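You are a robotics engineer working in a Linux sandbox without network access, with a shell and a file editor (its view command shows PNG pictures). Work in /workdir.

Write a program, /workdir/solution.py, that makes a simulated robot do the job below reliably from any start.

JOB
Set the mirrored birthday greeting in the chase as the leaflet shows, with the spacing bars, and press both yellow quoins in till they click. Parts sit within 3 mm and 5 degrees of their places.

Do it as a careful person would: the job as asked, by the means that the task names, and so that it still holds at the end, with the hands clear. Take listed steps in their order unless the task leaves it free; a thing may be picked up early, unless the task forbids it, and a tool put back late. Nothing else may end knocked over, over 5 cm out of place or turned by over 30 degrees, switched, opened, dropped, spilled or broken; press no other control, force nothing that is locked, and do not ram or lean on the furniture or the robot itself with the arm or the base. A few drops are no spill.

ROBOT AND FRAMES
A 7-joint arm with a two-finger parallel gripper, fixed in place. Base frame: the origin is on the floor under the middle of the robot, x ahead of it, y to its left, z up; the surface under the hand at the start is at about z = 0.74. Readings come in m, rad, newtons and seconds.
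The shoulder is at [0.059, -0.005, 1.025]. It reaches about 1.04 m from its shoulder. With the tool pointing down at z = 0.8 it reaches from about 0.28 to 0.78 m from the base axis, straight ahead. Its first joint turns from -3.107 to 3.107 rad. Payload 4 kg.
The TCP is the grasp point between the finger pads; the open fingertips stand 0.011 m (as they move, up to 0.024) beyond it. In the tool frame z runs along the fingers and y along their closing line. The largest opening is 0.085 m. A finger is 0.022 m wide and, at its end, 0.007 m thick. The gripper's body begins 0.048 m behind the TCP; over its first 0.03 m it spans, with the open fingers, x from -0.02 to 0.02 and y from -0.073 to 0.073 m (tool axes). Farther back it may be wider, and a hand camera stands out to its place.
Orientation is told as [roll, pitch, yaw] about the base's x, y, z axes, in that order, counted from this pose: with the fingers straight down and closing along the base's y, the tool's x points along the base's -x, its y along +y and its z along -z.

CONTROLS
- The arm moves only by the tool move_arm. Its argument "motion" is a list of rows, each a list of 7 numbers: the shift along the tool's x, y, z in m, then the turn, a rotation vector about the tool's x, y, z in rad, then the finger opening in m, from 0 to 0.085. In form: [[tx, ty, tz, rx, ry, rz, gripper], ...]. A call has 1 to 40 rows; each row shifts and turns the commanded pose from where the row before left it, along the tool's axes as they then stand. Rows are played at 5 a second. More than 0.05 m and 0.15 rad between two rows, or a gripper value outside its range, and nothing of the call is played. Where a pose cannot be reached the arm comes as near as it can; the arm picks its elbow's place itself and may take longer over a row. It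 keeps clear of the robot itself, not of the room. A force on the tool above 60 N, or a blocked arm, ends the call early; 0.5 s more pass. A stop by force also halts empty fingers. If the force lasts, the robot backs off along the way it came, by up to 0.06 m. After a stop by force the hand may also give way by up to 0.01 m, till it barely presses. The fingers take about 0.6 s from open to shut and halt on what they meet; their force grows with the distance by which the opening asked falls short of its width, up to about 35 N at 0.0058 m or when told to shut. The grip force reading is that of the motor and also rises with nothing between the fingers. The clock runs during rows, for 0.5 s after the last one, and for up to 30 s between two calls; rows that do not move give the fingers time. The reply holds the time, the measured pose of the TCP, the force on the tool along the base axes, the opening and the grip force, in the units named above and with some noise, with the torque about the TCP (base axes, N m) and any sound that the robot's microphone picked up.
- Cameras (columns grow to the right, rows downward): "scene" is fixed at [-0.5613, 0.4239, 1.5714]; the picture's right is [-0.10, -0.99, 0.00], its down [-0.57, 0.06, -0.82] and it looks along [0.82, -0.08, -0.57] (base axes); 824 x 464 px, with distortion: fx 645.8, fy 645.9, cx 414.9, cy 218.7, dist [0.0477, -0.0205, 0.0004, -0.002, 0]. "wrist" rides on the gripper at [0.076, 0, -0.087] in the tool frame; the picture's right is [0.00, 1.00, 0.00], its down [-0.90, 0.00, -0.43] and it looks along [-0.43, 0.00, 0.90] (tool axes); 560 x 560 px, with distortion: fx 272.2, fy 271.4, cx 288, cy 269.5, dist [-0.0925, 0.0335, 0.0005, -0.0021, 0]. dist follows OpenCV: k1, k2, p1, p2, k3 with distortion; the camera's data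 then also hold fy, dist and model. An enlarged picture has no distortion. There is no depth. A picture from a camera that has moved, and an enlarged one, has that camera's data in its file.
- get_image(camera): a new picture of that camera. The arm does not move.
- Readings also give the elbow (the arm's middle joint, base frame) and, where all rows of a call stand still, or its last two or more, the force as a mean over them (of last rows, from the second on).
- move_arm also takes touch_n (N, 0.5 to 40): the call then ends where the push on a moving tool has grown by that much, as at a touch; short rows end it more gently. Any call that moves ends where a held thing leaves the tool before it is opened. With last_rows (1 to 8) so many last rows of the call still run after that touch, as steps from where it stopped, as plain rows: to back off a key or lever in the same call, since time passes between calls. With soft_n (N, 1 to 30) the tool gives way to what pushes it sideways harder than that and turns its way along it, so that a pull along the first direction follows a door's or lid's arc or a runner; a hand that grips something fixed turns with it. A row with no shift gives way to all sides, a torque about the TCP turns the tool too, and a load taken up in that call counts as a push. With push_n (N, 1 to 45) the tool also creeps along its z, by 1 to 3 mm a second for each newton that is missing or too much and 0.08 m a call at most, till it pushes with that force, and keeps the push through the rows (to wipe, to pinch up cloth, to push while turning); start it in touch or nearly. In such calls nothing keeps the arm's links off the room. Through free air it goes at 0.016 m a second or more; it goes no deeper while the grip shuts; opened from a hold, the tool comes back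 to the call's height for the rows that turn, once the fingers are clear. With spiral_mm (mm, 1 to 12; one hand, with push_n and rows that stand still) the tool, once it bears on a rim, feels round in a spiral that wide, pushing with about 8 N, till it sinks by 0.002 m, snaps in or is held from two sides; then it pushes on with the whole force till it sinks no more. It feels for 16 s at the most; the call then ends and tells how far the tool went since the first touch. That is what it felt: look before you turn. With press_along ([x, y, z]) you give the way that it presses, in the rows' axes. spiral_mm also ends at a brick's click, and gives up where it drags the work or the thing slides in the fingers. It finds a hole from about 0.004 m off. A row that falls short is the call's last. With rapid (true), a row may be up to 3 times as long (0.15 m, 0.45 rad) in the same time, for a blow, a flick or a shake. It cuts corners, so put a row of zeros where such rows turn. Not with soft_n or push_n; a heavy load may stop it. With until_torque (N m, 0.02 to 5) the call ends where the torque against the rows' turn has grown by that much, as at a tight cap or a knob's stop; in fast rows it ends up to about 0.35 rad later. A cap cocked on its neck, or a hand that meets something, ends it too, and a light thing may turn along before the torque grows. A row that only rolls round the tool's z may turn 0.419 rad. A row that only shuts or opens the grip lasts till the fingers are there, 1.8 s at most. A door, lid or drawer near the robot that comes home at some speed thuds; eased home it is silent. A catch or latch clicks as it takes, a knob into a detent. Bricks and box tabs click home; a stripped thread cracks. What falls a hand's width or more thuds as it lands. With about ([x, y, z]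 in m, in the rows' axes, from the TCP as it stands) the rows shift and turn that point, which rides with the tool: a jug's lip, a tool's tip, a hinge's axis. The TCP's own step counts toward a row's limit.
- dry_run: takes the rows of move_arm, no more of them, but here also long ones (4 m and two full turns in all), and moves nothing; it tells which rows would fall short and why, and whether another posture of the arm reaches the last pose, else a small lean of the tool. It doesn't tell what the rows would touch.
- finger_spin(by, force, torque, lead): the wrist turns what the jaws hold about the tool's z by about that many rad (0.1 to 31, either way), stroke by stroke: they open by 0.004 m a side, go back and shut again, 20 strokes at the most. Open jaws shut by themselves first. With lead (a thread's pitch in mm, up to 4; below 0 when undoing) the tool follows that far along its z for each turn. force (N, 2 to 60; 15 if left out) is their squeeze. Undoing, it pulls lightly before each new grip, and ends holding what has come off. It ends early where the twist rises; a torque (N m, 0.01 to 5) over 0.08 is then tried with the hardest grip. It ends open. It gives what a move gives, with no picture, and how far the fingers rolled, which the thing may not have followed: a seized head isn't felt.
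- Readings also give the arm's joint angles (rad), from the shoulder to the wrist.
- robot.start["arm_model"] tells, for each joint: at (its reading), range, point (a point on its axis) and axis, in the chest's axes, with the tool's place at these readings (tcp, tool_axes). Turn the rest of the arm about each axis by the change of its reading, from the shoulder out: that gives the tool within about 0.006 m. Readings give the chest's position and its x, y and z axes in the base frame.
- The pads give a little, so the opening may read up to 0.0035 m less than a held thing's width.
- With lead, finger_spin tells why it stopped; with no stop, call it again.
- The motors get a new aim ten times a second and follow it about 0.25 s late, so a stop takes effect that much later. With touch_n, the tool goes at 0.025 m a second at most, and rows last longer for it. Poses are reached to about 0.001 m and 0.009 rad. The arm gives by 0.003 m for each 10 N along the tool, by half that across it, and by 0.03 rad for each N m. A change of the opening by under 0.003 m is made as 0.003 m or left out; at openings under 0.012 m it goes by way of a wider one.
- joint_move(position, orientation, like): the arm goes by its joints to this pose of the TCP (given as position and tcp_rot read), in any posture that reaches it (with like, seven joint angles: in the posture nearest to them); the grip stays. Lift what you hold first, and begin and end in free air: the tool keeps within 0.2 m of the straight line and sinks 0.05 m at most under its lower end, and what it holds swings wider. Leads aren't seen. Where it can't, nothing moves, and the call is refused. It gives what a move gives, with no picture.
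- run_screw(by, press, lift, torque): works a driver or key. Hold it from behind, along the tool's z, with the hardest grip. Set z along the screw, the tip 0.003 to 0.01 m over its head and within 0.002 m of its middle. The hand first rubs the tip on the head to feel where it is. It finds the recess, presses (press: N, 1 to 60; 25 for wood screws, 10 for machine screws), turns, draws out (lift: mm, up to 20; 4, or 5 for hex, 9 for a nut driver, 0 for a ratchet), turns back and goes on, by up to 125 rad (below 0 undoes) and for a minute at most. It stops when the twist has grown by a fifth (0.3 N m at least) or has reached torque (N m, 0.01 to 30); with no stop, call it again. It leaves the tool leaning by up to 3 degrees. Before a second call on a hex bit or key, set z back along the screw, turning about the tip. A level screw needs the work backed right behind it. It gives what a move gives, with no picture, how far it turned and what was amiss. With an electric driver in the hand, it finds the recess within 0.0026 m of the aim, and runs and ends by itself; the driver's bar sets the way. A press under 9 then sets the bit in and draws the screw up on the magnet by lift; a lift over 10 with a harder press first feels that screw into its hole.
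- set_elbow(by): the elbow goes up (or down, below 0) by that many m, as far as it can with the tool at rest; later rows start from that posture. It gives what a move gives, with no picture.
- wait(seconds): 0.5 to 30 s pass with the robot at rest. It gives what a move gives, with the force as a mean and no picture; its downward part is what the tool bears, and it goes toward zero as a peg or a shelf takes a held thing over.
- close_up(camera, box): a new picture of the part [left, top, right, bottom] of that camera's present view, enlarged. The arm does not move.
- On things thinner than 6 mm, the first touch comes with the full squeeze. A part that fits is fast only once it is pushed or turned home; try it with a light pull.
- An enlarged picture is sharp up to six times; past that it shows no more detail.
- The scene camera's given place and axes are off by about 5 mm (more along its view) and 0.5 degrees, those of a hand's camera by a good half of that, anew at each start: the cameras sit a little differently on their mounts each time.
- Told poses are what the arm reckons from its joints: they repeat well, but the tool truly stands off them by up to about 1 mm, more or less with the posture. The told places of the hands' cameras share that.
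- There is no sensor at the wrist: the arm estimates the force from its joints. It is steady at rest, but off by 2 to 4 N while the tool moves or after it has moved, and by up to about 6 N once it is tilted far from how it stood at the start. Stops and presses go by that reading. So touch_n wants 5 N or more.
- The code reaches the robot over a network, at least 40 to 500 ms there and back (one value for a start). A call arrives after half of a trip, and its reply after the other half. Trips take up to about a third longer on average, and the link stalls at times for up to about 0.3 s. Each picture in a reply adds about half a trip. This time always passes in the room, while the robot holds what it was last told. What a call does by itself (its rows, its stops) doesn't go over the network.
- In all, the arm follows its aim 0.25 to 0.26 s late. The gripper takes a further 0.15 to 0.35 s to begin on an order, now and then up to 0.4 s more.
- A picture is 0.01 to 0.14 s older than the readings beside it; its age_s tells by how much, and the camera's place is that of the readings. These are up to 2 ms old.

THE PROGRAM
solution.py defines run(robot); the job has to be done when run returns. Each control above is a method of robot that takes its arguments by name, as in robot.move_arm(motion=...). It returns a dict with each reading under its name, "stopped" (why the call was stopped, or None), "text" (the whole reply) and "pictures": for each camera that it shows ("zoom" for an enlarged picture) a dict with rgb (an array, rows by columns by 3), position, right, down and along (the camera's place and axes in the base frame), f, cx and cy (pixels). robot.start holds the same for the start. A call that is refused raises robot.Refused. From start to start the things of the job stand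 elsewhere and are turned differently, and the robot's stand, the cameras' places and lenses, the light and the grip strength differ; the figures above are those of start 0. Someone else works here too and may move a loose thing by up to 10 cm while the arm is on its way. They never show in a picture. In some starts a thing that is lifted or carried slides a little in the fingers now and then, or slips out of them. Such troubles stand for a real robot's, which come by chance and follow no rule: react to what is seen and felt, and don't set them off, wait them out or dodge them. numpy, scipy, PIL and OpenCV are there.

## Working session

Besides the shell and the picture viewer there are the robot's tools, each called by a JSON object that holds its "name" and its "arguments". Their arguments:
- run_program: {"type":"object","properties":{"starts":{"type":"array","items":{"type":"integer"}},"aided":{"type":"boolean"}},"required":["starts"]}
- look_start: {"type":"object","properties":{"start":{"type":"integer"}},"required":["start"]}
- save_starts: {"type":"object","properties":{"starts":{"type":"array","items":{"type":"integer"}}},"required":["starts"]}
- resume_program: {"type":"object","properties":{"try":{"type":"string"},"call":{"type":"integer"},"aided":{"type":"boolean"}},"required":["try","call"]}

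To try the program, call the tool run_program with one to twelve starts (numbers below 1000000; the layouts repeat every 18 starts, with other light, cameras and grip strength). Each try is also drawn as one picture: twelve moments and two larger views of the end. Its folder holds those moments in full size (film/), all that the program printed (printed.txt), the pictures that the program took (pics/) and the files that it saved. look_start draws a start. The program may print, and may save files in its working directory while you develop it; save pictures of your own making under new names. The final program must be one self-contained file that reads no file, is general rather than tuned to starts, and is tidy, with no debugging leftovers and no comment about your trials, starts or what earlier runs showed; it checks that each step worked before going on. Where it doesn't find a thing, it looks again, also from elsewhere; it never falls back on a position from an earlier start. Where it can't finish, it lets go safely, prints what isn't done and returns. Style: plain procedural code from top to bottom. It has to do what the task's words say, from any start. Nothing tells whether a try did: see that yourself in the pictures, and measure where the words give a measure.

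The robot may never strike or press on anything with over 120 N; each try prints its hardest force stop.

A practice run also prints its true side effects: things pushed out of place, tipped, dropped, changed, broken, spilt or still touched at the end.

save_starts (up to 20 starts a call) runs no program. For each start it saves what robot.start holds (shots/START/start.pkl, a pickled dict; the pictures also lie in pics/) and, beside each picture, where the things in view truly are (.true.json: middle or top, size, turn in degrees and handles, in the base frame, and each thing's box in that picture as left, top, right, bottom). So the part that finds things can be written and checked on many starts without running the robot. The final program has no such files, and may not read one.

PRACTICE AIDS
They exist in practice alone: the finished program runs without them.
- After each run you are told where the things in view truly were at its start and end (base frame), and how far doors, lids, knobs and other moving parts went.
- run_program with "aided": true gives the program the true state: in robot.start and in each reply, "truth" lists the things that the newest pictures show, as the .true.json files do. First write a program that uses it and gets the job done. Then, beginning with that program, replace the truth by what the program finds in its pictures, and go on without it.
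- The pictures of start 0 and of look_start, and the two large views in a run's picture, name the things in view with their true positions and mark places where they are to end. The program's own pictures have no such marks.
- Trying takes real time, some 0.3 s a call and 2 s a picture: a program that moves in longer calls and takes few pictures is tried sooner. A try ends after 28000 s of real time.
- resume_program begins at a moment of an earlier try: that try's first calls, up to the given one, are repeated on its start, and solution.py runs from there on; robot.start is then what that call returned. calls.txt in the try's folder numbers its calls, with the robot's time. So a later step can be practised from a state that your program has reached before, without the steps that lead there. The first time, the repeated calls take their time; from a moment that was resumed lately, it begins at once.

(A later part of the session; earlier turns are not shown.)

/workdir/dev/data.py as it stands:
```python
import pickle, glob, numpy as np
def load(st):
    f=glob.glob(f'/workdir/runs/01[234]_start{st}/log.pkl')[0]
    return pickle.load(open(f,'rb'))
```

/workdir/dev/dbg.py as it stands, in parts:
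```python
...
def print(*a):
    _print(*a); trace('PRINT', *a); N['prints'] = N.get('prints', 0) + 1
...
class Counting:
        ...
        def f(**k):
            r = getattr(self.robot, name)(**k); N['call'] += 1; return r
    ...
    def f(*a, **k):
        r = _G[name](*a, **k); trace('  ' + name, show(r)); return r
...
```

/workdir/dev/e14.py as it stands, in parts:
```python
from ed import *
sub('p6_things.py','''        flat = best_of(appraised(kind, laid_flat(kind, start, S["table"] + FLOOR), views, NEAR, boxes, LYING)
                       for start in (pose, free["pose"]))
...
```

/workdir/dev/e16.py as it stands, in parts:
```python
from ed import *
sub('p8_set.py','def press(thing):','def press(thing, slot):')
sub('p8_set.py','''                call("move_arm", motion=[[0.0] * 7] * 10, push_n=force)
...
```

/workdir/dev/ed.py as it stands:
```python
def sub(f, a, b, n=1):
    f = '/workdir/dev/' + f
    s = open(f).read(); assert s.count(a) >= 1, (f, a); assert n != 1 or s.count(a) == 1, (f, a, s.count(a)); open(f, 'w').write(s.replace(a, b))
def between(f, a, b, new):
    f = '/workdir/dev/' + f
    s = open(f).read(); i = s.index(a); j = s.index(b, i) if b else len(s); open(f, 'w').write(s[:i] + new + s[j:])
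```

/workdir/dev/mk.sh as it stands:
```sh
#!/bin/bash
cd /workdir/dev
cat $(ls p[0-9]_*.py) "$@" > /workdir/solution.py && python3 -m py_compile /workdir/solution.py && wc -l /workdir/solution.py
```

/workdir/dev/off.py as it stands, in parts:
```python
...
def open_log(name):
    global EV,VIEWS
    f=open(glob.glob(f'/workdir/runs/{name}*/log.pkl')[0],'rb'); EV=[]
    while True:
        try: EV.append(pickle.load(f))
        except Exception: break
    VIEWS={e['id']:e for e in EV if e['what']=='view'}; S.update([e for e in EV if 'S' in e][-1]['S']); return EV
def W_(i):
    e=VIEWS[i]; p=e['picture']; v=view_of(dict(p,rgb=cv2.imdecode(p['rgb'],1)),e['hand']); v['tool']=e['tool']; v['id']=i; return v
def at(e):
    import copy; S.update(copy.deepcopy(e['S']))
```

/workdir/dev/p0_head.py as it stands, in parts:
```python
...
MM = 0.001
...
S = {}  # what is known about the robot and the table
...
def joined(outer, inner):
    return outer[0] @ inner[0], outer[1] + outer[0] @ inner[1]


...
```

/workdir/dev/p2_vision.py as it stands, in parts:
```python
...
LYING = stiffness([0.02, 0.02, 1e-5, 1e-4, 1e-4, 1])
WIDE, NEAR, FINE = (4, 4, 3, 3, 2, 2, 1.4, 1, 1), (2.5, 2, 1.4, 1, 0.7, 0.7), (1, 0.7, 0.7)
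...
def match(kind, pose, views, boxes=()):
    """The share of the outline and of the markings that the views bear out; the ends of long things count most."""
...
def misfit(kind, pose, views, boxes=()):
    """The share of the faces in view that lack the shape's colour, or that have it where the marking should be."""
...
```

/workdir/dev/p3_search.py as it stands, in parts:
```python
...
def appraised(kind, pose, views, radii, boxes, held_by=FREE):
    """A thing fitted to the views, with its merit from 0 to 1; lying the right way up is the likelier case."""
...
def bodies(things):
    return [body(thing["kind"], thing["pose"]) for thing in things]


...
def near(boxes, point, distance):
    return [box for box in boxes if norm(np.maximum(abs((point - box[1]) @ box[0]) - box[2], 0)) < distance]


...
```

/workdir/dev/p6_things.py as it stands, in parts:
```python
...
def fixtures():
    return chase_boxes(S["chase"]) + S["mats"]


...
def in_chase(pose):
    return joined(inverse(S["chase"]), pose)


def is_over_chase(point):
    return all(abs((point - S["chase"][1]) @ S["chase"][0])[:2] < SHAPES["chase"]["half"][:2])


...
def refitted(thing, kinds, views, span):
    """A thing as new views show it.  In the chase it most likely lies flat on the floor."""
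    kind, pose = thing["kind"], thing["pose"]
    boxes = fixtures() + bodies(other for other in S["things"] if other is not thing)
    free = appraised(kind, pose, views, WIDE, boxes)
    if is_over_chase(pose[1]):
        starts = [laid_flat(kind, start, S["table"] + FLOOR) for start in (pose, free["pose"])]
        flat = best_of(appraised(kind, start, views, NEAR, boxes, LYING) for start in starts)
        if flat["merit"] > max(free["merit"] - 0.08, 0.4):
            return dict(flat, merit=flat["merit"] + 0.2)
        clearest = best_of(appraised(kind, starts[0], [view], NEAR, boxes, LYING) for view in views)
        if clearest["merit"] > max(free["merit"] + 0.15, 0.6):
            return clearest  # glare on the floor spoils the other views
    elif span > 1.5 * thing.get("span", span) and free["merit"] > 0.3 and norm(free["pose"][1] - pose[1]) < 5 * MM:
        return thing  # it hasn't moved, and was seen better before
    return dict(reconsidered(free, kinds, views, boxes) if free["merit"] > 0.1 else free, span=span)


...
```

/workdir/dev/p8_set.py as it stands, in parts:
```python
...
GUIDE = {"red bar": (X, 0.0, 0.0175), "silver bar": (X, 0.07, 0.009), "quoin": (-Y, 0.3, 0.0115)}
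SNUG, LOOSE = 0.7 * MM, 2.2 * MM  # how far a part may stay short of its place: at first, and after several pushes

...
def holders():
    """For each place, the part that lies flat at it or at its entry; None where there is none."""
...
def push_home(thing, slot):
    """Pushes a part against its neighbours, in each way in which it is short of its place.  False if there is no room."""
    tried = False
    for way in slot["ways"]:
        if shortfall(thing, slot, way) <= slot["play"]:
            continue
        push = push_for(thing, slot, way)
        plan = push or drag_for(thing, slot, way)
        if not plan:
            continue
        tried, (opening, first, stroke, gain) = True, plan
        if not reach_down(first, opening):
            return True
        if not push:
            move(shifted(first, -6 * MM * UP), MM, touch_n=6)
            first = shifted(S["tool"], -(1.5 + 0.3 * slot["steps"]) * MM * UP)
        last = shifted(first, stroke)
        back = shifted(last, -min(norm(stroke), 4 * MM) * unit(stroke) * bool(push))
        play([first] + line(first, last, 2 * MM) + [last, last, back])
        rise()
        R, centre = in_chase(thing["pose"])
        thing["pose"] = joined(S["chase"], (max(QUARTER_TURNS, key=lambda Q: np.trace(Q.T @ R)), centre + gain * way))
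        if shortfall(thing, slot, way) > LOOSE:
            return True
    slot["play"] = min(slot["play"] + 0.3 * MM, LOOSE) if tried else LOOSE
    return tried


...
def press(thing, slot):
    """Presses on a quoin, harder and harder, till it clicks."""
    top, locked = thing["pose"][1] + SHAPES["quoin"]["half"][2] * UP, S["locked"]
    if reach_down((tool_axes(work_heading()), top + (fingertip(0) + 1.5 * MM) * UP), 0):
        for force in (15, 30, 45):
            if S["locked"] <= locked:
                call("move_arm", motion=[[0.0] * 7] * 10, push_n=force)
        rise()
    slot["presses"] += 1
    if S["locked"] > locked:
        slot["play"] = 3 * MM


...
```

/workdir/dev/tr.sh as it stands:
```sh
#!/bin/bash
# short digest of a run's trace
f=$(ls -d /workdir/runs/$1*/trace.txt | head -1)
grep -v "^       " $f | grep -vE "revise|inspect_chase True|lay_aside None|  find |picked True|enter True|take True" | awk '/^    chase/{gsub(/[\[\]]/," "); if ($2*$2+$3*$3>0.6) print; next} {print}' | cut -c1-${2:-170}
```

```bash
cd /workdir/dev && cat > t35.py <<'E'
exec(open('/workdir/dev/off.py').read())
for run in sys.argv[1:]:
  open_log(run); print(run)
  for e in EV:
    if e['what']!='revise' or abs(e['span']-0.27)>1e-6: continue
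    at(e); H=holders(); t=H[7]
    if not t: continue
    V=[W_(j) for j in e['ids']]; boxes=fixtures()+bodies(o for o in S['things'] if o is not t)
    kind=t['kind']; home=joined(S['chase'],(LEVEL,S['slots'][7]['place']))
    def d(f): 
        R,c=in_chase(f['pose']); return '%.2f(%.1f %.1f %.1f a%.1f)'%(f['merit'],*((c-S['slots'][7]['place'])*1e3),np.degrees(np.arctan(R[1,0]/R[0,0])))
    free=appraised(kind,t['pose'],V,WIDE,boxes); flat=appraised(kind,t['pose'],V,NEAR,boxes,LYING); r=refitted(t,[kind],V,.27)
    print(e['ids'],sum(map(bool,H[8:16])),'free',d(free),'flat',d(flat),'->',d(r),'home: match %.2f misfit'%match(kind,home,V,boxes),np.round([misfit(kind,home,[v],boxes) for v in V],2))
E
python3 t35.py 032_start98 | cut -c1-200 | head -32;  python3 t35.py 032_start135 | cut -c1-200 | sed -n '1p;12,24p'
```

```text
032_start98
[88, 89] 0 free 0.39(-4.7 -18.1 -0.1 a0.0) flat 0.37(-4.7 -18.0 0.0 a0.0) -> 0.65(-4.6 -18.2 0.0 a-0.1) home: match 0.04 misfit [0.9 1. ]
[90, 91] 0 free 0.49(-0.3 2.3 1.3 a0.1) flat 0.37(-0.1 0.4 0.0 a0.0) -> 0.82(-0.2 0.3 0.0 a0.2) home: match 0.43 misfit [0.27 0.01]
[95, 96] 1 free 0.50(-0.2 2.5 1.7 a-0.0) flat 0.46(0.4 0.5 0.0 a0.0) -> 0.66(0.4 0.5 0.0 a0.0) home: match 0.44 misfit [0.24 0.01]
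[97, 98] 1 free 0.41(-0.5 2.7 4.7 a0.2) flat 0.37(-0.1 0.6 0.0 a0.0) -> 0.81(-0.1 0.3 0.0 a0.4) home: match 0.44 misfit [0.26 0.  ]
[102, 103] 2 free 0.41(-0.3 2.7 3.4 a0.3) flat 0.33(-0.1 0.5 0.0 a0.2) -> 0.76(-0.2 0.4 0.0 a0.4) home: match 0.40 misfit [0.24 0.  ]
[104, 105] 2 free 0.40(-0.8 2.6 4.6 a0.2) flat 0.41(0.5 0.3 0.0 a0.5) -> 0.61(0.5 0.3 0.0 a0.5) home: match 0.43 misfit [0.25 0.01]
[106, 107] 2 free 0.46(-0.7 2.7 4.4 a-0.1) flat 0.39(0.3 0.6 0.0 a0.0) -> 0.73(0.1 0.3 0.0 a0.3) home: match 0.44 misfit [0.25 0.01]
[111, 112] 3 free 0.43(-0.5 2.7 2.9 a0.5) flat 0.37(-0.2 0.6 0.0 a0.3) -> 0.80(-0.3 0.5 0.0 a0.4) home: match 0.43 misfit [0.24 0.  ]
[113, 114] 3 free 0.41(-0.6 2.8 3.1 a0.2) flat 0.36(0.0 0.5 0.0 a0.1) -> 0.75(-0.2 0.3 0.0 a0.3) home: match 0.43 misfit [0.27 0.01]
[115, 116] 3 free 0.41(-0.8 2.6 2.7 a0.3) flat 0.39(0.2 0.5 0.0 a0.4) -> 0.77(0.2 0.4 0.0 a0.5) home: match 0.43 misfit [0.26 0.01]
[120, 121] 4 free 0.39(-0.3 2.8 3.4 a0.3) flat 0.36(0.0 0.5 0.0 a0.4) -> 0.78(-0.0 0.4 0.0 a0.4) home: match 0.43 misfit [0.26 0.  ]
[122, 123] 4 free 0.37(-0.8 2.9 3.2 a0.2) flat 0.42(0.2 0.8 0.0 a0.1) -> 0.61(0.2 0.8 0.0 a0.1) home: match 0.45 misfit [0.28 0.  ]
[127, 128] 5 free 0.40(-0.8 2.9 3.7 a-0.1) flat 0.39(0.1 0.4 0.0 a-0.3) -> 0.62(-0.0 0.8 0.0 a0.2) home: match 0.46 misfit [0.23 0.01]
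[129, 130] 5 free 0.35(-0.8 2.6 4.4 a0.3) flat 0.38(0.1 -0.7 0.0 a-0.9) -> 0.73(-0.1 -0.2 0.0 a-0.3) home: match 0.46 misfit [0.29 0.01]
[134, 135] 6 free 0.41(-0.6 2.8 3.4 a0.3) flat 0.44(0.2 0.4 0.0 a-0.1) -> 0.65(0.2 0.4 0.0 a-0.0) home: match 0.46 misfit [0.24 0.01]
[136, 137] 6 free 0.32(-1.0 1.9 3.7 a-0.2) flat 0.43(-0.0 -0.0 0.0 a-0.5) -> 0.63(-0.0 -0.0 0.0 a-0.5) home: match 0.52 misfit [0.27 0.01]
[138, 139] 6 free 0.32(-0.8 2.6 4.2 a0.4) flat 0.40(-0.1 -0.8 0.0 a-1.0) -> 0.60(-0.1 -0.8 0.0 a-1.0) home: match 0.48 misfit [0.28 0.01]
[143, 144] 7 free 0.29(-1.1 1.6 4.4 a0.1) flat 0.39(0.0 -0.8 0.0 a-0.7) -> 0.66(-0.1 -0.4 0.0 a-0.4) home: match 0.54 misfit [0.28 0.01]
[145, 146] 7 free 0.36(-1.1 1.2 3.5 a-0.3) flat 0.44(-0.0 -0.5 0.0 a-0.8) -> 0.64(-0.0 -0.5 0.0 a-0.8) home: match 0.50 misfit [0.27 0.  ]
[147, 148] 7 free 0.41(-1.0 1.3 3.0 a-0.2) flat 0.43(0.0 -0.7 0.0 a-0.7) -> 0.63(0.1 -0.7 0.0 a-0.7) home: match 0.53 misfit [0.27 0.01]
[152, 153] 8 free 0.34(-1.1 1.5 3.5 a-0.3) flat 0.37(0.4 -0.9 0.0 a-0.7) -> 0.41(0.7 -0.5 1.1 a-1.3) home: match 0.48 misfit [0.27 0.01]
[152, 153, 154, 155] 8 free 0.33(0.4 -0.3 0.7 a-0.6) flat 0.32(0.2 -0.5 0.0 a-0.6) -> 0.35(0.2 -0.0 0.2 a-0.8) home: match 0.46 misfit [0.27 0.01 0.   0.43]
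[178, 179] 8 free 0.48(-0.6 1.1 2.0 a-0.0) flat 0.44(-0.0 -1.1 0.0 a-1.0) -> 0.65(-0.0 -1.1 0.0 a-1.0) home: match 0.46 misfit [0.23 0.01]
[180, 181] 8 free 0.40(1.7 0.2 1.0 a-1.3) flat 0.56(-0.3 -0.7 0.0 a-1.1) -> 0.75(-0.2 -0.7 0.0 a-1.1) home: match 0.55 misfit [0.2  0.01]
[182, 183] 8 free 0.43(-1.1 1.3 2.8 a-0.1) flat 0.48(-0.2 -1.0 0.0 a-0.4) -> 0.71(0.1 -0.3 0.0 a-1.0) home: match 0.53 misfit [0.21 0.01]
[188, 189] 8 free 0.38(-1.9 0.9 2.4 a-0.1) flat 0.49(-0.1 -0.5 0.0 a-1.1) -> 0.70(0.0 -1.6 0.0 a0.0) home: match 0.52 misfit [0.23 0.01]
[194, 195] 8 free 0.44(-1.4 0.7 3.1 a-0.1) flat 0.52(-0.1 -1.4 0.0 a-0.5) -> 0.79(-0.1 1.1 0.0 a-0.1) home: match 0.51 misfit [0.22 0.01]
[200, 201] 8 free 0.43(-1.3 -0.6 3.2 a0.6) flat 0.48(0.3 -1.0 0.0 a-0.2) -> 0.69(0.3 -0.9 0.0 a-0.1) home: match 0.58 misfit [0.21 0.  ]
[206, 207] 8 free 0.19(3.8 0.7 7.0 a0.4) flat 0.52(-0.2 -1.1 0.0 a-0.5) -> 0.71(-0.2 -1.1 0.0 a-0.5) home: match 0.54 misfit [0.22 0.  ]
[212, 213] 8 free 0.41(-1.3 1.0 3.6 a-0.4) flat 0.46(-0.5 -1.4 0.0 a-0.5) -> 0.74(-0.6 1.1 0.0 a-0.2) home: match 0.50 misfit [0.16 0.  ]
[214, 215] 8 free 0.57(-1.0 1.5 3.5 a-0.1) flat 0.49(-0.5 -0.2 0.0 a-1.1) -> 0.74(-0.5 -0.4 0.0 a-1.3) home: match 0.50 misfit [0.16 0.  ]
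032_start135
[159, 160] 5 free 0.80(0.1 0.5 -0.3 a-0.1) flat 0.76(0.2 0.4 0.0 a-0.0) -> 0.96(0.2 0.4 0.0 a-0.0) home: match 0.71 misfit [0.12 0.03]
[161, 162] 5 free 0.78(0.0 0.4 0.2 a-0.2) flat 0.78(0.0 0.5 0.0 a0.1) -> 0.98(0.0 0.5 0.0 a0.1) home: match 0.69 misfit [0.11 0.03]
[163, 164] 5 free 0.78(0.2 0.4 0.3 a-0.0) flat 0.80(0.3 0.5 0.0 a0.1) -> 1.00(0.3 0.4 0.0 a0.1) home: match 0.66 misfit [0.11 0.03]
[168, 169] 6 free 0.75(0.2 0.4 -0.6 a-0.1) flat 0.72(0.1 0.4 0.0 a-0.1) -> 0.91(0.1 0.4 0.0 a-0.1) home: match 0.63 misfit [0.12 0.03]
[170, 171] 6 free 0.74(0.1 0.4 -0.5 a-0.1) flat 0.71(0.1 0.5 0.0 a-0.0) -> 0.90(0.1 0.5 0.0 a-0.0) home: match 0.62 misfit [0.11 0.03]
[175, 176] 7 free 0.74(0.1 -0.2 0.4 a-0.6) flat 0.79(0.2 0.6 0.0 a0.0) -> 0.99(0.2 0.6 0.0 a0.0) home: match 0.65 misfit [0.09 0.03]
[177, 178] 7 free 0.72(0.1 0.1 0.2 a-0.4) flat 0.77(0.1 0.5 0.0 a-0.0) -> 0.96(0.1 0.5 0.0 a-0.0) home: match 0.65 misfit [0.07 0.02]
[179, 180] 7 free 0.63(0.6 0.0 0.9 a0.3) flat 0.66(0.2 -0.4 0.0 a-0.6) -> 0.86(0.2 -0.4 0.0 a-0.6) home: match 0.61 misfit [0.11 0.02]
[184, 185] 8 free 0.69(0.2 0.1 0.1 a-0.3) flat 0.76(0.1 -0.2 0.0 a-0.5) -> 0.96(0.1 -0.2 0.0 a-0.5) home: match 0.65 misfit [0.07 0.02]
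[186, 187] 8 free 0.68(0.4 -0.4 1.0 a0.4) flat 0.72(0.2 -0.5 0.0 a-0.3) -> 0.92(0.2 -0.5 0.0 a-0.3) home: match 0.61 misfit [0.05 0.  ]
[188, 189] 8 free 0.55(1.2 -0.2 3.7 a-0.1) flat 0.70(-0.0 -0.7 0.0 a-0.1) -> 0.90(-0.0 -0.7 0.0 a-0.1) home: match 0.57 misfit [0.05 0.  ]
[194, 195] 8 free 0.63(0.5 -0.5 3.9 a-0.3) flat 0.70(-0.7 -0.6 0.0 a-0.1) -> 0.90(-0.7 -0.6 0.0 a-0.1) home: match 0.59 misfit [0.04 0.  ]
[196, 197] 8 free 0.62(0.3 -0.7 3.7 a-0.3) flat 0.68(-0.7 -0.7 0.0 a-0.2) -> 0.89(-0.7 -0.7 0.0 a-0.2) home: match 0.58 misfit [0.04 0.  ]
```

```bash
cd /workdir/dev && cat > e17.py <<'E'
from ed import *
sub('p6_things.py','''    free = appraised(kind, pose, views, WIDE, boxes)
    if is_over_chase(pose[1]):
''','''    hemmed_in = all(near(boxes, pose[1] + side * 0.012 * pose[0][:, 1], MM) for side in (-1, 1))
    if kind == "brown bar" and hemmed_in and misfit(kind, pose, views, boxes) < 0.35:
        return thing  # deep between the rows its colour shows, but hardly its edges
    free = appraised(kind, pose, views, WIDE, boxes)
    if is_over_chase(pose[1]):
''')
sub('p8_set.py','''SNUG, LOOSE = 0.7 * MM, 2.2 * MM  # how far a part may stay short of its place: at first, and after several pushes''',
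'''# How far a part may stay short of its place: at first, after several pushes, and once it can't be pushed any more.
SNUG, LOOSE, LIMIT = 0.7 * MM, 2.2 * MM, 3 * MM''')
sub('p8_set.py','if tried else LOOSE','if tried else LIMIT')
sub('p8_set.py','slot["play"] = 3 * MM','slot["play"] = LIMIT')
E
python3 e17.py; python3 t35.py 032_start98 | cut -c1-200 | sed -n '10,32p' | cut -d'>' -f2 | cut -c1-32 | tr '\n' ' '; for s in 121 125 126 127 133; do echo "== $s"; ./tr.sh 032_start$s 130 | grep -B7 -A3 PRINT | grep -v "^--" | head -44 | grep -vE "examine|chase \[" ; done | cut -c1-130 | head -130
```

```text
 0.75(-0.2 0.3 0.0 a0.3) home: m  0.77(0.2 0.4 0.0 a0.5) home: ma  0.78(-0.0 0.4 0.0 a0.4) home: m  0.61(0.2 0.8 0.0 a0.1) home: ma  0.62(-0.0 0.8 0.0 a0.2) home: m  0.62(-0.0 0.8 0.0 a0.2) home: m  0.73(-0.1 -0.2 0.0 a-0.3) home:  0.65(0.2 0.4 0.0 a-0.0) home: m  0.63(-0.0 -0.0 0.0 a-0.5) home:  0.60(-0.1 -0.8 0.0 a-1.0) home:  0.66(-0.1 -0.4 0.0 a-0.4) home:  0.64(-0.0 -0.5 0.0 a-0.8) home:  0.63(0.1 -0.7 0.0 a-0.7) home:   0.63(0.1 -0.7 0.0 a-0.7) home:   0.62(0.3 -0.4 0.0 a-0.6) home:   0.65(-0.0 -1.1 0.0 a-1.0) home:  0.75(-0.2 -0.7 0.0 a-1.1) home:  0.71(0.1 -0.3 0.0 a-1.0) home:   0.70(0.0 -1.6 0.0 a0.0) home: m  0.79(-0.1 1.1 0.0 a-0.1) home:   0.69(0.3 -0.9 0.0 a-0.1) home:   0.71(-0.2 -1.1 0.0 a-0.5) home:  0.74(-0.6 1.1 0.0 a-0.2) home:  == 121
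STEP 37 call 730 slot 16 red bar red:0.93 in(-89.8,-3.5,3.0) y179.4 t0 [ -0.6  -19.18  -0.01] cpu 73
  push_for (0.055, array([-82.77, -82.49,   9.49]), array([ 0.  , 14.59, -0.  ]), 0)
STEP 38 call 738 slot 16 red bar red:0.98 in(-90.1,8.8,3.0) y-179.9 t0 [-0.65 -6.81 -0.01] cpu 74
  push_for (0, array([-90.14, -45.19,   9.49]), array([ 0.  ,  8.59, -0.  ]), -90)
STEP 39 call 746 slot 17 silver bar None None cpu 75
  pick sil:0.88 at(665.4,223.9,15.8) y134.0 t0 lean 0 w 14 open 32 askew 0 tip [ 0.  0. -1.]
PRINT The silver bar slipped out of the fingers.
  enter False
STEP 40 call 763 slot 17 silver bar None None cpu 77
  pick sil:0.88 at(610.4,266.7,15.5) y175.7 t0 lean 0 w 14 open 32 askew 0 tip [ 0.  0. -1.]
    load 203 True shift [2.49 0.29 1.02] turn [ 0.01 -2.84 -0.  ]
    load 204 True shift [-0.32 -0.29 -0.03] turn [-0.01  1.59  0.03]
PRINT The silver bar caught on its way in.
    load 205 True shift [ 0.74 -0.19  0.55] turn [ 0.   -2.32 -0.12]
    load 206 True shift [-0.44  0.02  0.26] turn [-0.    1.22  0.01]
STEP 41 call 790 slot 17 silver bar sil:1.04 in(0.2,-48.9,3.0) y0.7 t0 [  0.16 -16.65  -0.01] cpu 80
    load 215 True shift [-0.81  0.4   0.74] turn [-0.01  0.27  0.12]
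STEP 44 call 825 slot 18 quoin quo:0.65 in(46.1,-49.0,6.7) y-179.8 t3 [ 0.08 -0.43  1.65] cpu 86
STEP 45 call 834 slot 19 quoin None None cpu 87
  pick quo:0.85 at(487.7,100.7,8.6) y69.0 t0 lean 0 w 16 open 34 askew 0 tip [ 0.   0.  -1.5]
    load 222 True shift [-0.22  0.25  0.17] turn [0.01 0.38 0.04]
STEP 46 call 852 slot 19 quoin quo:0.76 in(-45.8,-49.0,6.4) y-179.4 t3 [ 0.05 -0.59  1.22] cpu 90
PRINT The forme is set and both quoins have clicked.
PRINT steps 48 calls 862 views 227 cpu 91
== 125
    chase  0.67 0.44  0.03
STEP 25 call 536 slot 10 R R:0.77 in(45.8,-20.8,6.5) y-0.1 t0 [ -7.24 -12.43  -0.01] cpu 53
  push_for (0, array([ 45.8 , -48.3 ,  16.49]), array([ 0. , 15.7,  0. ]), 180)
  push_for (0, array([20.8 , -8.4 ,  3.99]), array([10.5,  0. ,  0. ]), 180)
STEP 26 call 548 slot 11 T None None cpu 54
  pick T:0.86 at(247.2,482.5,20.4) y-150.0 t0 lean 0 w 36 open 54 askew 0 tip [0.  0.  0.5]
PRINT The letter T slipped out of the fingers.
  enter False
STEP 27 call 561 slot 11 T None None cpu 55
  push_for (0, array([-74.83, -47.72,  16.49]), array([ 0.  , 15.12,  0.  ]), 180)
  push_for (0, array([-101.33,   -8.4 ,   16.49]), array([10.63,  0.  ,  0.  ]), 180)
STEP 37 call 728 slot 16 red bar None None cpu 69
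  pick red:0.82 at(741.6,219.7,16.4) y68.2 t0 lean 15 w 16 open 34 askew 0 tip [  0. -38.   2.]
    load 193 True shift [ 0.22 -1.24  0.5 ] turn [-0.02  0.66 -0.34]
    load 194 True shift [-2.88 -0.15 -2.44] turn [-0.01  6.41  0.33]
PRINT The red bar caught on its way in.
  enter False
    load 195 True shift [ 2.45 -0.09  2.96] turn [-0.01 -6.31 -0.25]
STEP 38 call 754 slot 16 red bar None None cpu 71
  push_for None
  drag_for 0.008291292720341674
STEP 43 call 820 slot 17 silver bar sil:1.05 in(0.4,-41.3,3.0) y0.4 t0 [ 0.38 -8.57 -0.02] cpu 80
  push_for (0.055, array([  0.43, -83.78,   9.48]), array([0.  , 9.68, 0.  ]), 180)
STEP 44 call 828 slot 18 quoin None None cpu 81
  pick quo:0.88 at(753.0,27.7,18.3) y34.4 t0 lean 15 w 16 open 34 askew 0 tip [0. 0. 2.]
PRINT The quoin slipped out of the fingers.
  enter False
STEP 45 call 842 slot 18 quoin None None cpu 84
STEP 46 call 867 slot 18 quoin quo:0.76 in(46.1,-49.0,6.8) y179.7 t3 [-0.04 -0.47  1.69] cpu 88
STEP 47 call 876 slot 19 quoin None None cpu 89
  pick quo:0.89 at(710.7,66.8,18.6) y35.7 t0 lean 15 w 16 open 34 askew 0 tip [0. 0. 2.]
    load 237 True shift [-1.63 -0.21  1.06] turn [-0.    0.36  0.11]
STEP 48 call 904 slot 19 quoin quo:0.63 in(-46.1,-48.6,6.6) y-0.4 t3 [-0.24 -0.16  1.49] cpu 93
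PRINT The forme is set and both quoins have clicked.
PRINT steps 50 calls 914 views 242 cpu 95
== 126
    load 165 True shift [-1.24  0.13  2.01] turn [-0.02  2.04  0.29]
STEP 30 call 621 slot 13 D D:0.94 in(-22.3,-20.5,6.5) y0.5 t0 [ -7.46 -12.17  -0.  ] cpu 63
  push_for (0, array([-22.29, -47.96,  16.5 ]), array([-0.  , 15.35, -0.  ]), 0)
  push_for (0, array([-48.29,  -8.4 ,   4.  ]), array([10.59, -0.  ,  0.  ]), 0)
STEP 31 call 633 slot 14 A None None cpu 64
  pick A:0.75 at(256.4,374.2,16.5) y6.2 t17 lean 10 w 36 open 54 askew 0 tip [0.  0.  2.5]
PRINT The letter A slipped out of the fingers.
  enter False
STEP 32 call 648 slot 14 A None None cpu 66
    load 242 True shift [-0.6   0.69  2.24] turn [ 0.01  1.34 -0.08]
STEP 52 call 921 slot 18 quoin quo:0.53 in(45.8,-48.3,6.7) y179.5 t4 [-0.34 -0.06  1.43] cpu 103
STEP 53 call 930 slot 19 quoin None None cpu 104
  pick quo:0.72 at(676.0,-99.9,8.9) y80.9 t0 lean 0 w 16 open 34 askew 0 tip [ 0.   0.  -1.5]
    load 249 True shift [-1.02  0.52  0.93] turn [ 0.02  0.7  -0.02]
STEP 54 call 951 slot 19 quoin quo:0.87 in(-45.5,-49.0,6.2) y-179.5 t4 [ 0.31 -0.62  0.96] cpu 107
PRINT The forme is set and both quoins have clicked.
PRINT steps 56 calls 961 views 254 cpu 108
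== 127
    chase  -0.56 -0.54  0.01
STEP 1 call 93 slot 0 * *:0.88 in(77.6,28.1,6.5) y-0.2 t0 [ -6.   -11.54  -0.  ] cpu 19
  push_for (0, array([77.57, -3.38,  4.  ]), array([ 0.  , 14.78,  0.  ]), -90)
  push_for (0, array([49.07, 39.6 ,  4.  ]), array([ 9.23,  0.  , -0.  ]), 0)
STEP 2 call 106 slot 1 H None None cpu 20
  pick D:0.72 at(350.0,-310.4,13.2) y-137.2 t90 lean 31 w 36 open 54 askew 0.15 tip [-11.   0.   4.]
PRINT The grip on the letter D missed.
  picked False
  take False
STEP 3 call 123 slot 1 H None None cpu 24
STEP 47 call 912 slot 19 quoin None None cpu 126
  pick quo:0.75 at(303.6,-542.7,16.1) y152.1 t19 lean 19 w 16 open 34 askew 0 tip [ 0.   0.  -1.5]
    load 243 True shift [ 0.06 -0.49  0.44] turn [ 0.01  0.42 -0.33]
STEP 48 call 938 slot 17 silver bar sil:1.03 in(0.8,-33.7,3.0) y0.5 t0 [ 0.77 -1.05  0.  ] cpu 131
  push_for (0.055, array([  0.83, -77.66,   9.5 ]), array([-0.  ,  3.56,  0.  ]), 0)
STEP 49 call 946 slot 19 quoin quo:0.82 in(-45.9,-48.9,6.2) y-0.2 t3 [ 0.01 -0.45  1.13] cpu 132
PRINT The forme is set and both quoins have clicked.
PRINT steps 51 calls 957 views 252 cpu 134
== 133
STEP 6 call 185 slot 2 A A:0.92 in(23.6,27.7,6.5) y0.1 t0 [ -7.43 -11.92   0.  ] cpu 25
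  push_for (0, array([23.59, -3.8 ,  4.  ]), array([ 0. , 15.2,  0. ]), -90)
  push_for (0, array([-3.41, 39.6 ,  4.  ]), array([10.71,  0.  ,  0.  ]), 180)
STEP 7 call 198 slot 3 P None None cpu 25
  pick P:0.83 at(576.5,215.5,20.4) y-78.5 t0 lean 0 w 36 open 54 askew 0 tip [0.  0.  0.5]
PRINT The letter P slipped out of the fingers.
  picked False
  take False
STEP 8 call 216 slot 3 P None None cpu 27
    load 100 True shift [0.57 0.1  0.34] turn [ 0.   -0.72 -0.15]
STEP 17 call 368 slot 7 brown bar bro:0.66 in(4.3,-0.6,3.0) y-179.9 t0 [ -4.67 -16.39  -0.  ] cpu 39
  push_for (0, array([  4.34, -20.13,   4.  ]), array([ 0.  , 19.53, -0.  ]), -90)
  push_for (0.055, array([-122.16,    8.6 ,    9.5 ]), array([7.96, 0.  , 0.  ]), -90)
STEP 18 call 380 slot 8 B None None cpu 40
  pick B:0.79 at(568.8,98.5,19.8) y-51.0 t0 lean 0 w 36 open 54 askew 0 tip [0.  0.  0.5]
PRINT The grip on the letter B missed.
  picked False
  take False
STEP 19 call 393 slot 8 B None None cpu 41
STEP 40 call 740 slot 16 red bar red:0.92 in(-89.0,-3.9,3.0) y-179.7 t0 [  0.39 -19.57  -0.  ] cpu 74
  push_for (0.055, array([-84.97, -82.92,   9.5 ]), array([ 0.  , 15.02,  0.  ]), 180)
STEP 41 call 748 slot 16 red bar red:0.88 in(-89.0,9.8,3.0) y-179.9 t0 [ 0.61 -5.84 -0.  ] cpu 75
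  push_for (0, array([-88.95, -44.73,   9.5 ]), array([0.  , 8.13, 0.  ]), -90)
STEP 42 call 756 slot 17 silver bar None None cpu 76
  pick sil:0.92 at(528.7,-363.4,16.3) y89.0 t0 lean 15 w 14 open 32 askew 0 tip [0. 0. 2.]
PRINT The silver bar slipped out of the fingers.
  enter False
STEP 43 call 769 slot 12 H H:0.92 in(9.6,-9.4,6.5) y-0.2 t0 [ 0.06 -1.06  0.  ] cpu 79
  push_for (0, array([  9.63, -42.41,   4.  ]), array([0.  , 5.81, 0.  ]), -90)
STEP 49 call 843 slot 19 quoin None None cpu 90
  pick quo:0.87 at(422.1,-336.8,18.1) y-70.7 t0 lean 15 w 16 open 34 askew 0 tip [0. 0. 2.]
```

```bash
cd /workdir/dev && ./mk.sh && python3 - <<'E'
import ast,re,collections
src=open('/workdir/solution.py').read(); T=ast.parse(src)
names=collections.Counter(n.id for n in ast.walk(T) if isinstance(n,ast.Name) and isinstance(n.ctx,ast.Load))
for n in T.body:
    if isinstance(n,ast.FunctionDef) and not names[n.name]: print('unused def',n.name)
    if isinstance(n,ast.Assign):
        for t in ast.walk(n):
            if isinstance(t,ast.Name) and isinstance(t.ctx,ast.Store) and not names[t.id]: print('unused',t.id)
    if isinstance(n,(ast.Import,ast.ImportFrom)):
        for a in n.names:
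            if not names[(a.asname or a.name)]: print('unused import',a.name)
for f in ast.walk(T):
    if isinstance(f,ast.FunctionDef):
        st={n.id for n in ast.walk(f) if isinstance(n,ast.Name) and isinstance(n.ctx,ast.Store)}|{a.arg for a in f.args.args}
        ld={n.id for n in ast.walk(f) if isinstance(n,ast.Name) and isinstance(n.ctx,ast.Load)}
        if st-ld-{'_'}: print(f.name,'unused local',st-ld-{'_'})
L=src.split('\n')
print(collections.Counter(len(l)//10*10 for l in L if len(l)>=110))
for i,l in enumerate(L):
    if len(l)>120: print(i+1,len(l))
print(set(re.findall(r'S\["(\w+)"\]',src)))
E
```

```text
1789 /workdir/solution.py
unused FINE
unused def run
Counter({110: 95, 120: 29, 130: 4})
476 130
477 133
588 128
604 128
729 125
755 123
986 128
1018 130
1031 122
1041 126
1072 129
1217 126
1223 124
1228 121
1358 126
1368 125
1402 124
1530 121
1539 135
1579 122
1590 124
1596 122
1598 124
1630 122
1661 129
1663 124
1668 121
1676 124
1712 121
1745 125
{'opening', 'held', 'missed', 'robot', 'chase', 'topples', 'tall', 'things', 'reply', 'aim', 'locked', 'tool', 'table', 'white', 'draws', 'mats', 'lens', 'slots', 'mount', 'quoin'}
```

```bash
cd /workdir/dev && awk 'length>120{print FILENAME":"FNR": "$0}' p[0-9]_*.py; grep -n "FINE" p*.py dbg.py
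```

```text
p2_vision.py:202:             up_to_relief = np.array([0, 0.5, 1])[:, None, None] * shape["relief"] * rays[shown] / np.maximum(rays[shown, 2:], 0.2)
p2_vision.py:203:             marked = sample(shape["stamp"], on_stamp(shape["spots"][shown] + up_to_relief)).max(0) * (shape["normals"][shown, 2] > 0)
p3_search.py:94:     area = np.prod(shape["half"]) / (abs(shape["normals"]) @ shape["half"]) / (shape["normals"] @ shape["normals"].T > 0).sum(0)
p3_search.py:110:             at = np.clip((spots[:, :2] - spots[:, 2:] * (ray[:2] / ray[2])[:, None]) / cell + size / 2, 0, size - 1).astype(int)
p3_search.py:235:     for contour in sorted(cv2.findContours(green, cv2.RETR_EXTERNAL, cv2.CHAIN_APPROX_SIMPLE)[0], key=cv2.contourArea)[::-1]:
p3_search.py:261:     """A list of one box round the leaflet and its stand, from the plane that its print lies in; empty if there is none."""
p5_look.py:16:     return view_of(reply["pictures"]["zoom"], finger_boxes(S["tool"], S["held"]["width"] if S["held"] else S["reply"]["width"]))
p5_look.py:48:     return [view for angle, target in zip(angles, targets) for view in look(target, 1.2, 0.48, [(angle + np.pi, 0.0, 0.0, lean)])]
p5_look.py:61:     S["tall"] = find_leaflet(views + sweep(bearing(between_mats()) + np.linspace(0.45, -0.45, 4), 0.88, 0.8)) or S["tall"]
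p5_look.py:71:     shifts = sorted(product(either_way(0.007, 0.014), either_way(0.007, 0.014), [0]), key=lambda shift: norm(np.array(shift)))
p5_look.py:102:         S["chase"] = calibrate((start[0] @ about_z(spin), start[1]), NO_SHIFT, views, (10, 8, 6, 5, 4, 3, 2, 1.4, 1, 1), UPRIGHT)
p6_things.py:122:         return thing["kind"] == kind or kind in TYPE and thing["kind"] in TYPE and turns_left(thing["kind"], thing["pose"][0])
p6_things.py:128:             leads = [thing for thing in loose_things() if all(norm(thing["pose"][1] - point) > 8 * MM for point in examined)
p6_things.py:133:             lead = max(leads, key=lambda thing: thing["merit"] if thing["kind"] == kind else -abs(thing["merit"] - 0.48))
p7_grip.py:105:     return any(S["held"] and is_passable(pose, 0.008) and travel(pose, rest=1) and check_load(load_view()) for pose in turned)
p7_grip.py:115:             spots.append((crowding + 2 * abs(norm((point - SHOULDER)[:2]) - 0.56) + 0.5 * norm(point - S["tool"][1]), point))
p7_grip.py:149:                    for step, part in enumerate(parts) for strain in [awkwardness(joined(part, grip))] if strain is not None]
p8_set.py:75:     """A cost and the way in for a load at the entry to a place, as deep as the fingers can go; None if there is none."""
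p8_set.py:84:             lambda drop: all(clearance(shifted(centred, drop * UP), held["width"] + spare, boxes) > 0.6 * MM for spare in (3 * MM, 0)),
p8_set.py:124:         underside = np.sort(corners_of(body(held["kind"], joined(S["tool"], held["pose"]), False))[:, 2])[:4] - S["table"]
p8_set.py:135:     """The opening and first pose of fingers that push a part toward its place, their stroke, and the part's share of it."""
p8_set.py:141:     options = product((0, 0.5, -0.5, 1), (0, 0.055), (0.004, 0.0095, 0.0165), either_way(0.002, 0.004, 0.007), (0, 0.007))
p8_set.py:143:             (0.2 * abs(spin) + 2 * opening + 15 * height + 25 * abs(side) + 100 * short, spin, opening, height, side, short)
p8_set.py:175:     """Pushes a part against its neighbours, in each way in which it is short of its place.  False if there is no room."""
p8_set.py:206:     work = [(corner, 0 * lean) for corner in oblong(-0.105, 0.09, -0.05, 0.045)] + [((x, -0.057), lean) for x in (-0.046, 0.046)]
p8_set.py:208:                    for spin in (0, np.pi) for pose in [(tool_axes(heading + spin, leaning), centre + R @ [*point, height])])
p8_set.py:213:     """Slides a chase that lies out of easy reach to the nearest handy spot, with the fingers inside its leading wall."""
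p8_set.py:221:                 and not any(overlaps("chase", shifted(S["chase"], share * distance * way), boxes, MM) for share in (0.5, 1))
p8_set.py:257:     return [(slot, thing) for slot, thing in zip(S["slots"], holders()) if not is_home(thing, slot) or needs_press(slot)]
p9_run.py:9:         call("joint_move", position=first.tolist(), orientation=[0.0, 0.0, np.pi - 1.0], like=[-1.0, 0.2, 0, 1.5, 0, 1.4, 0])
p2_vision.py:132:WIDE, NEAR, FINE = (4, 4, 3, 3, 2, 2, 1.4, 1, 1), (2.5, 2, 1.4, 1, 0.7, 0.7), (1, 0.7, 0.7)
```

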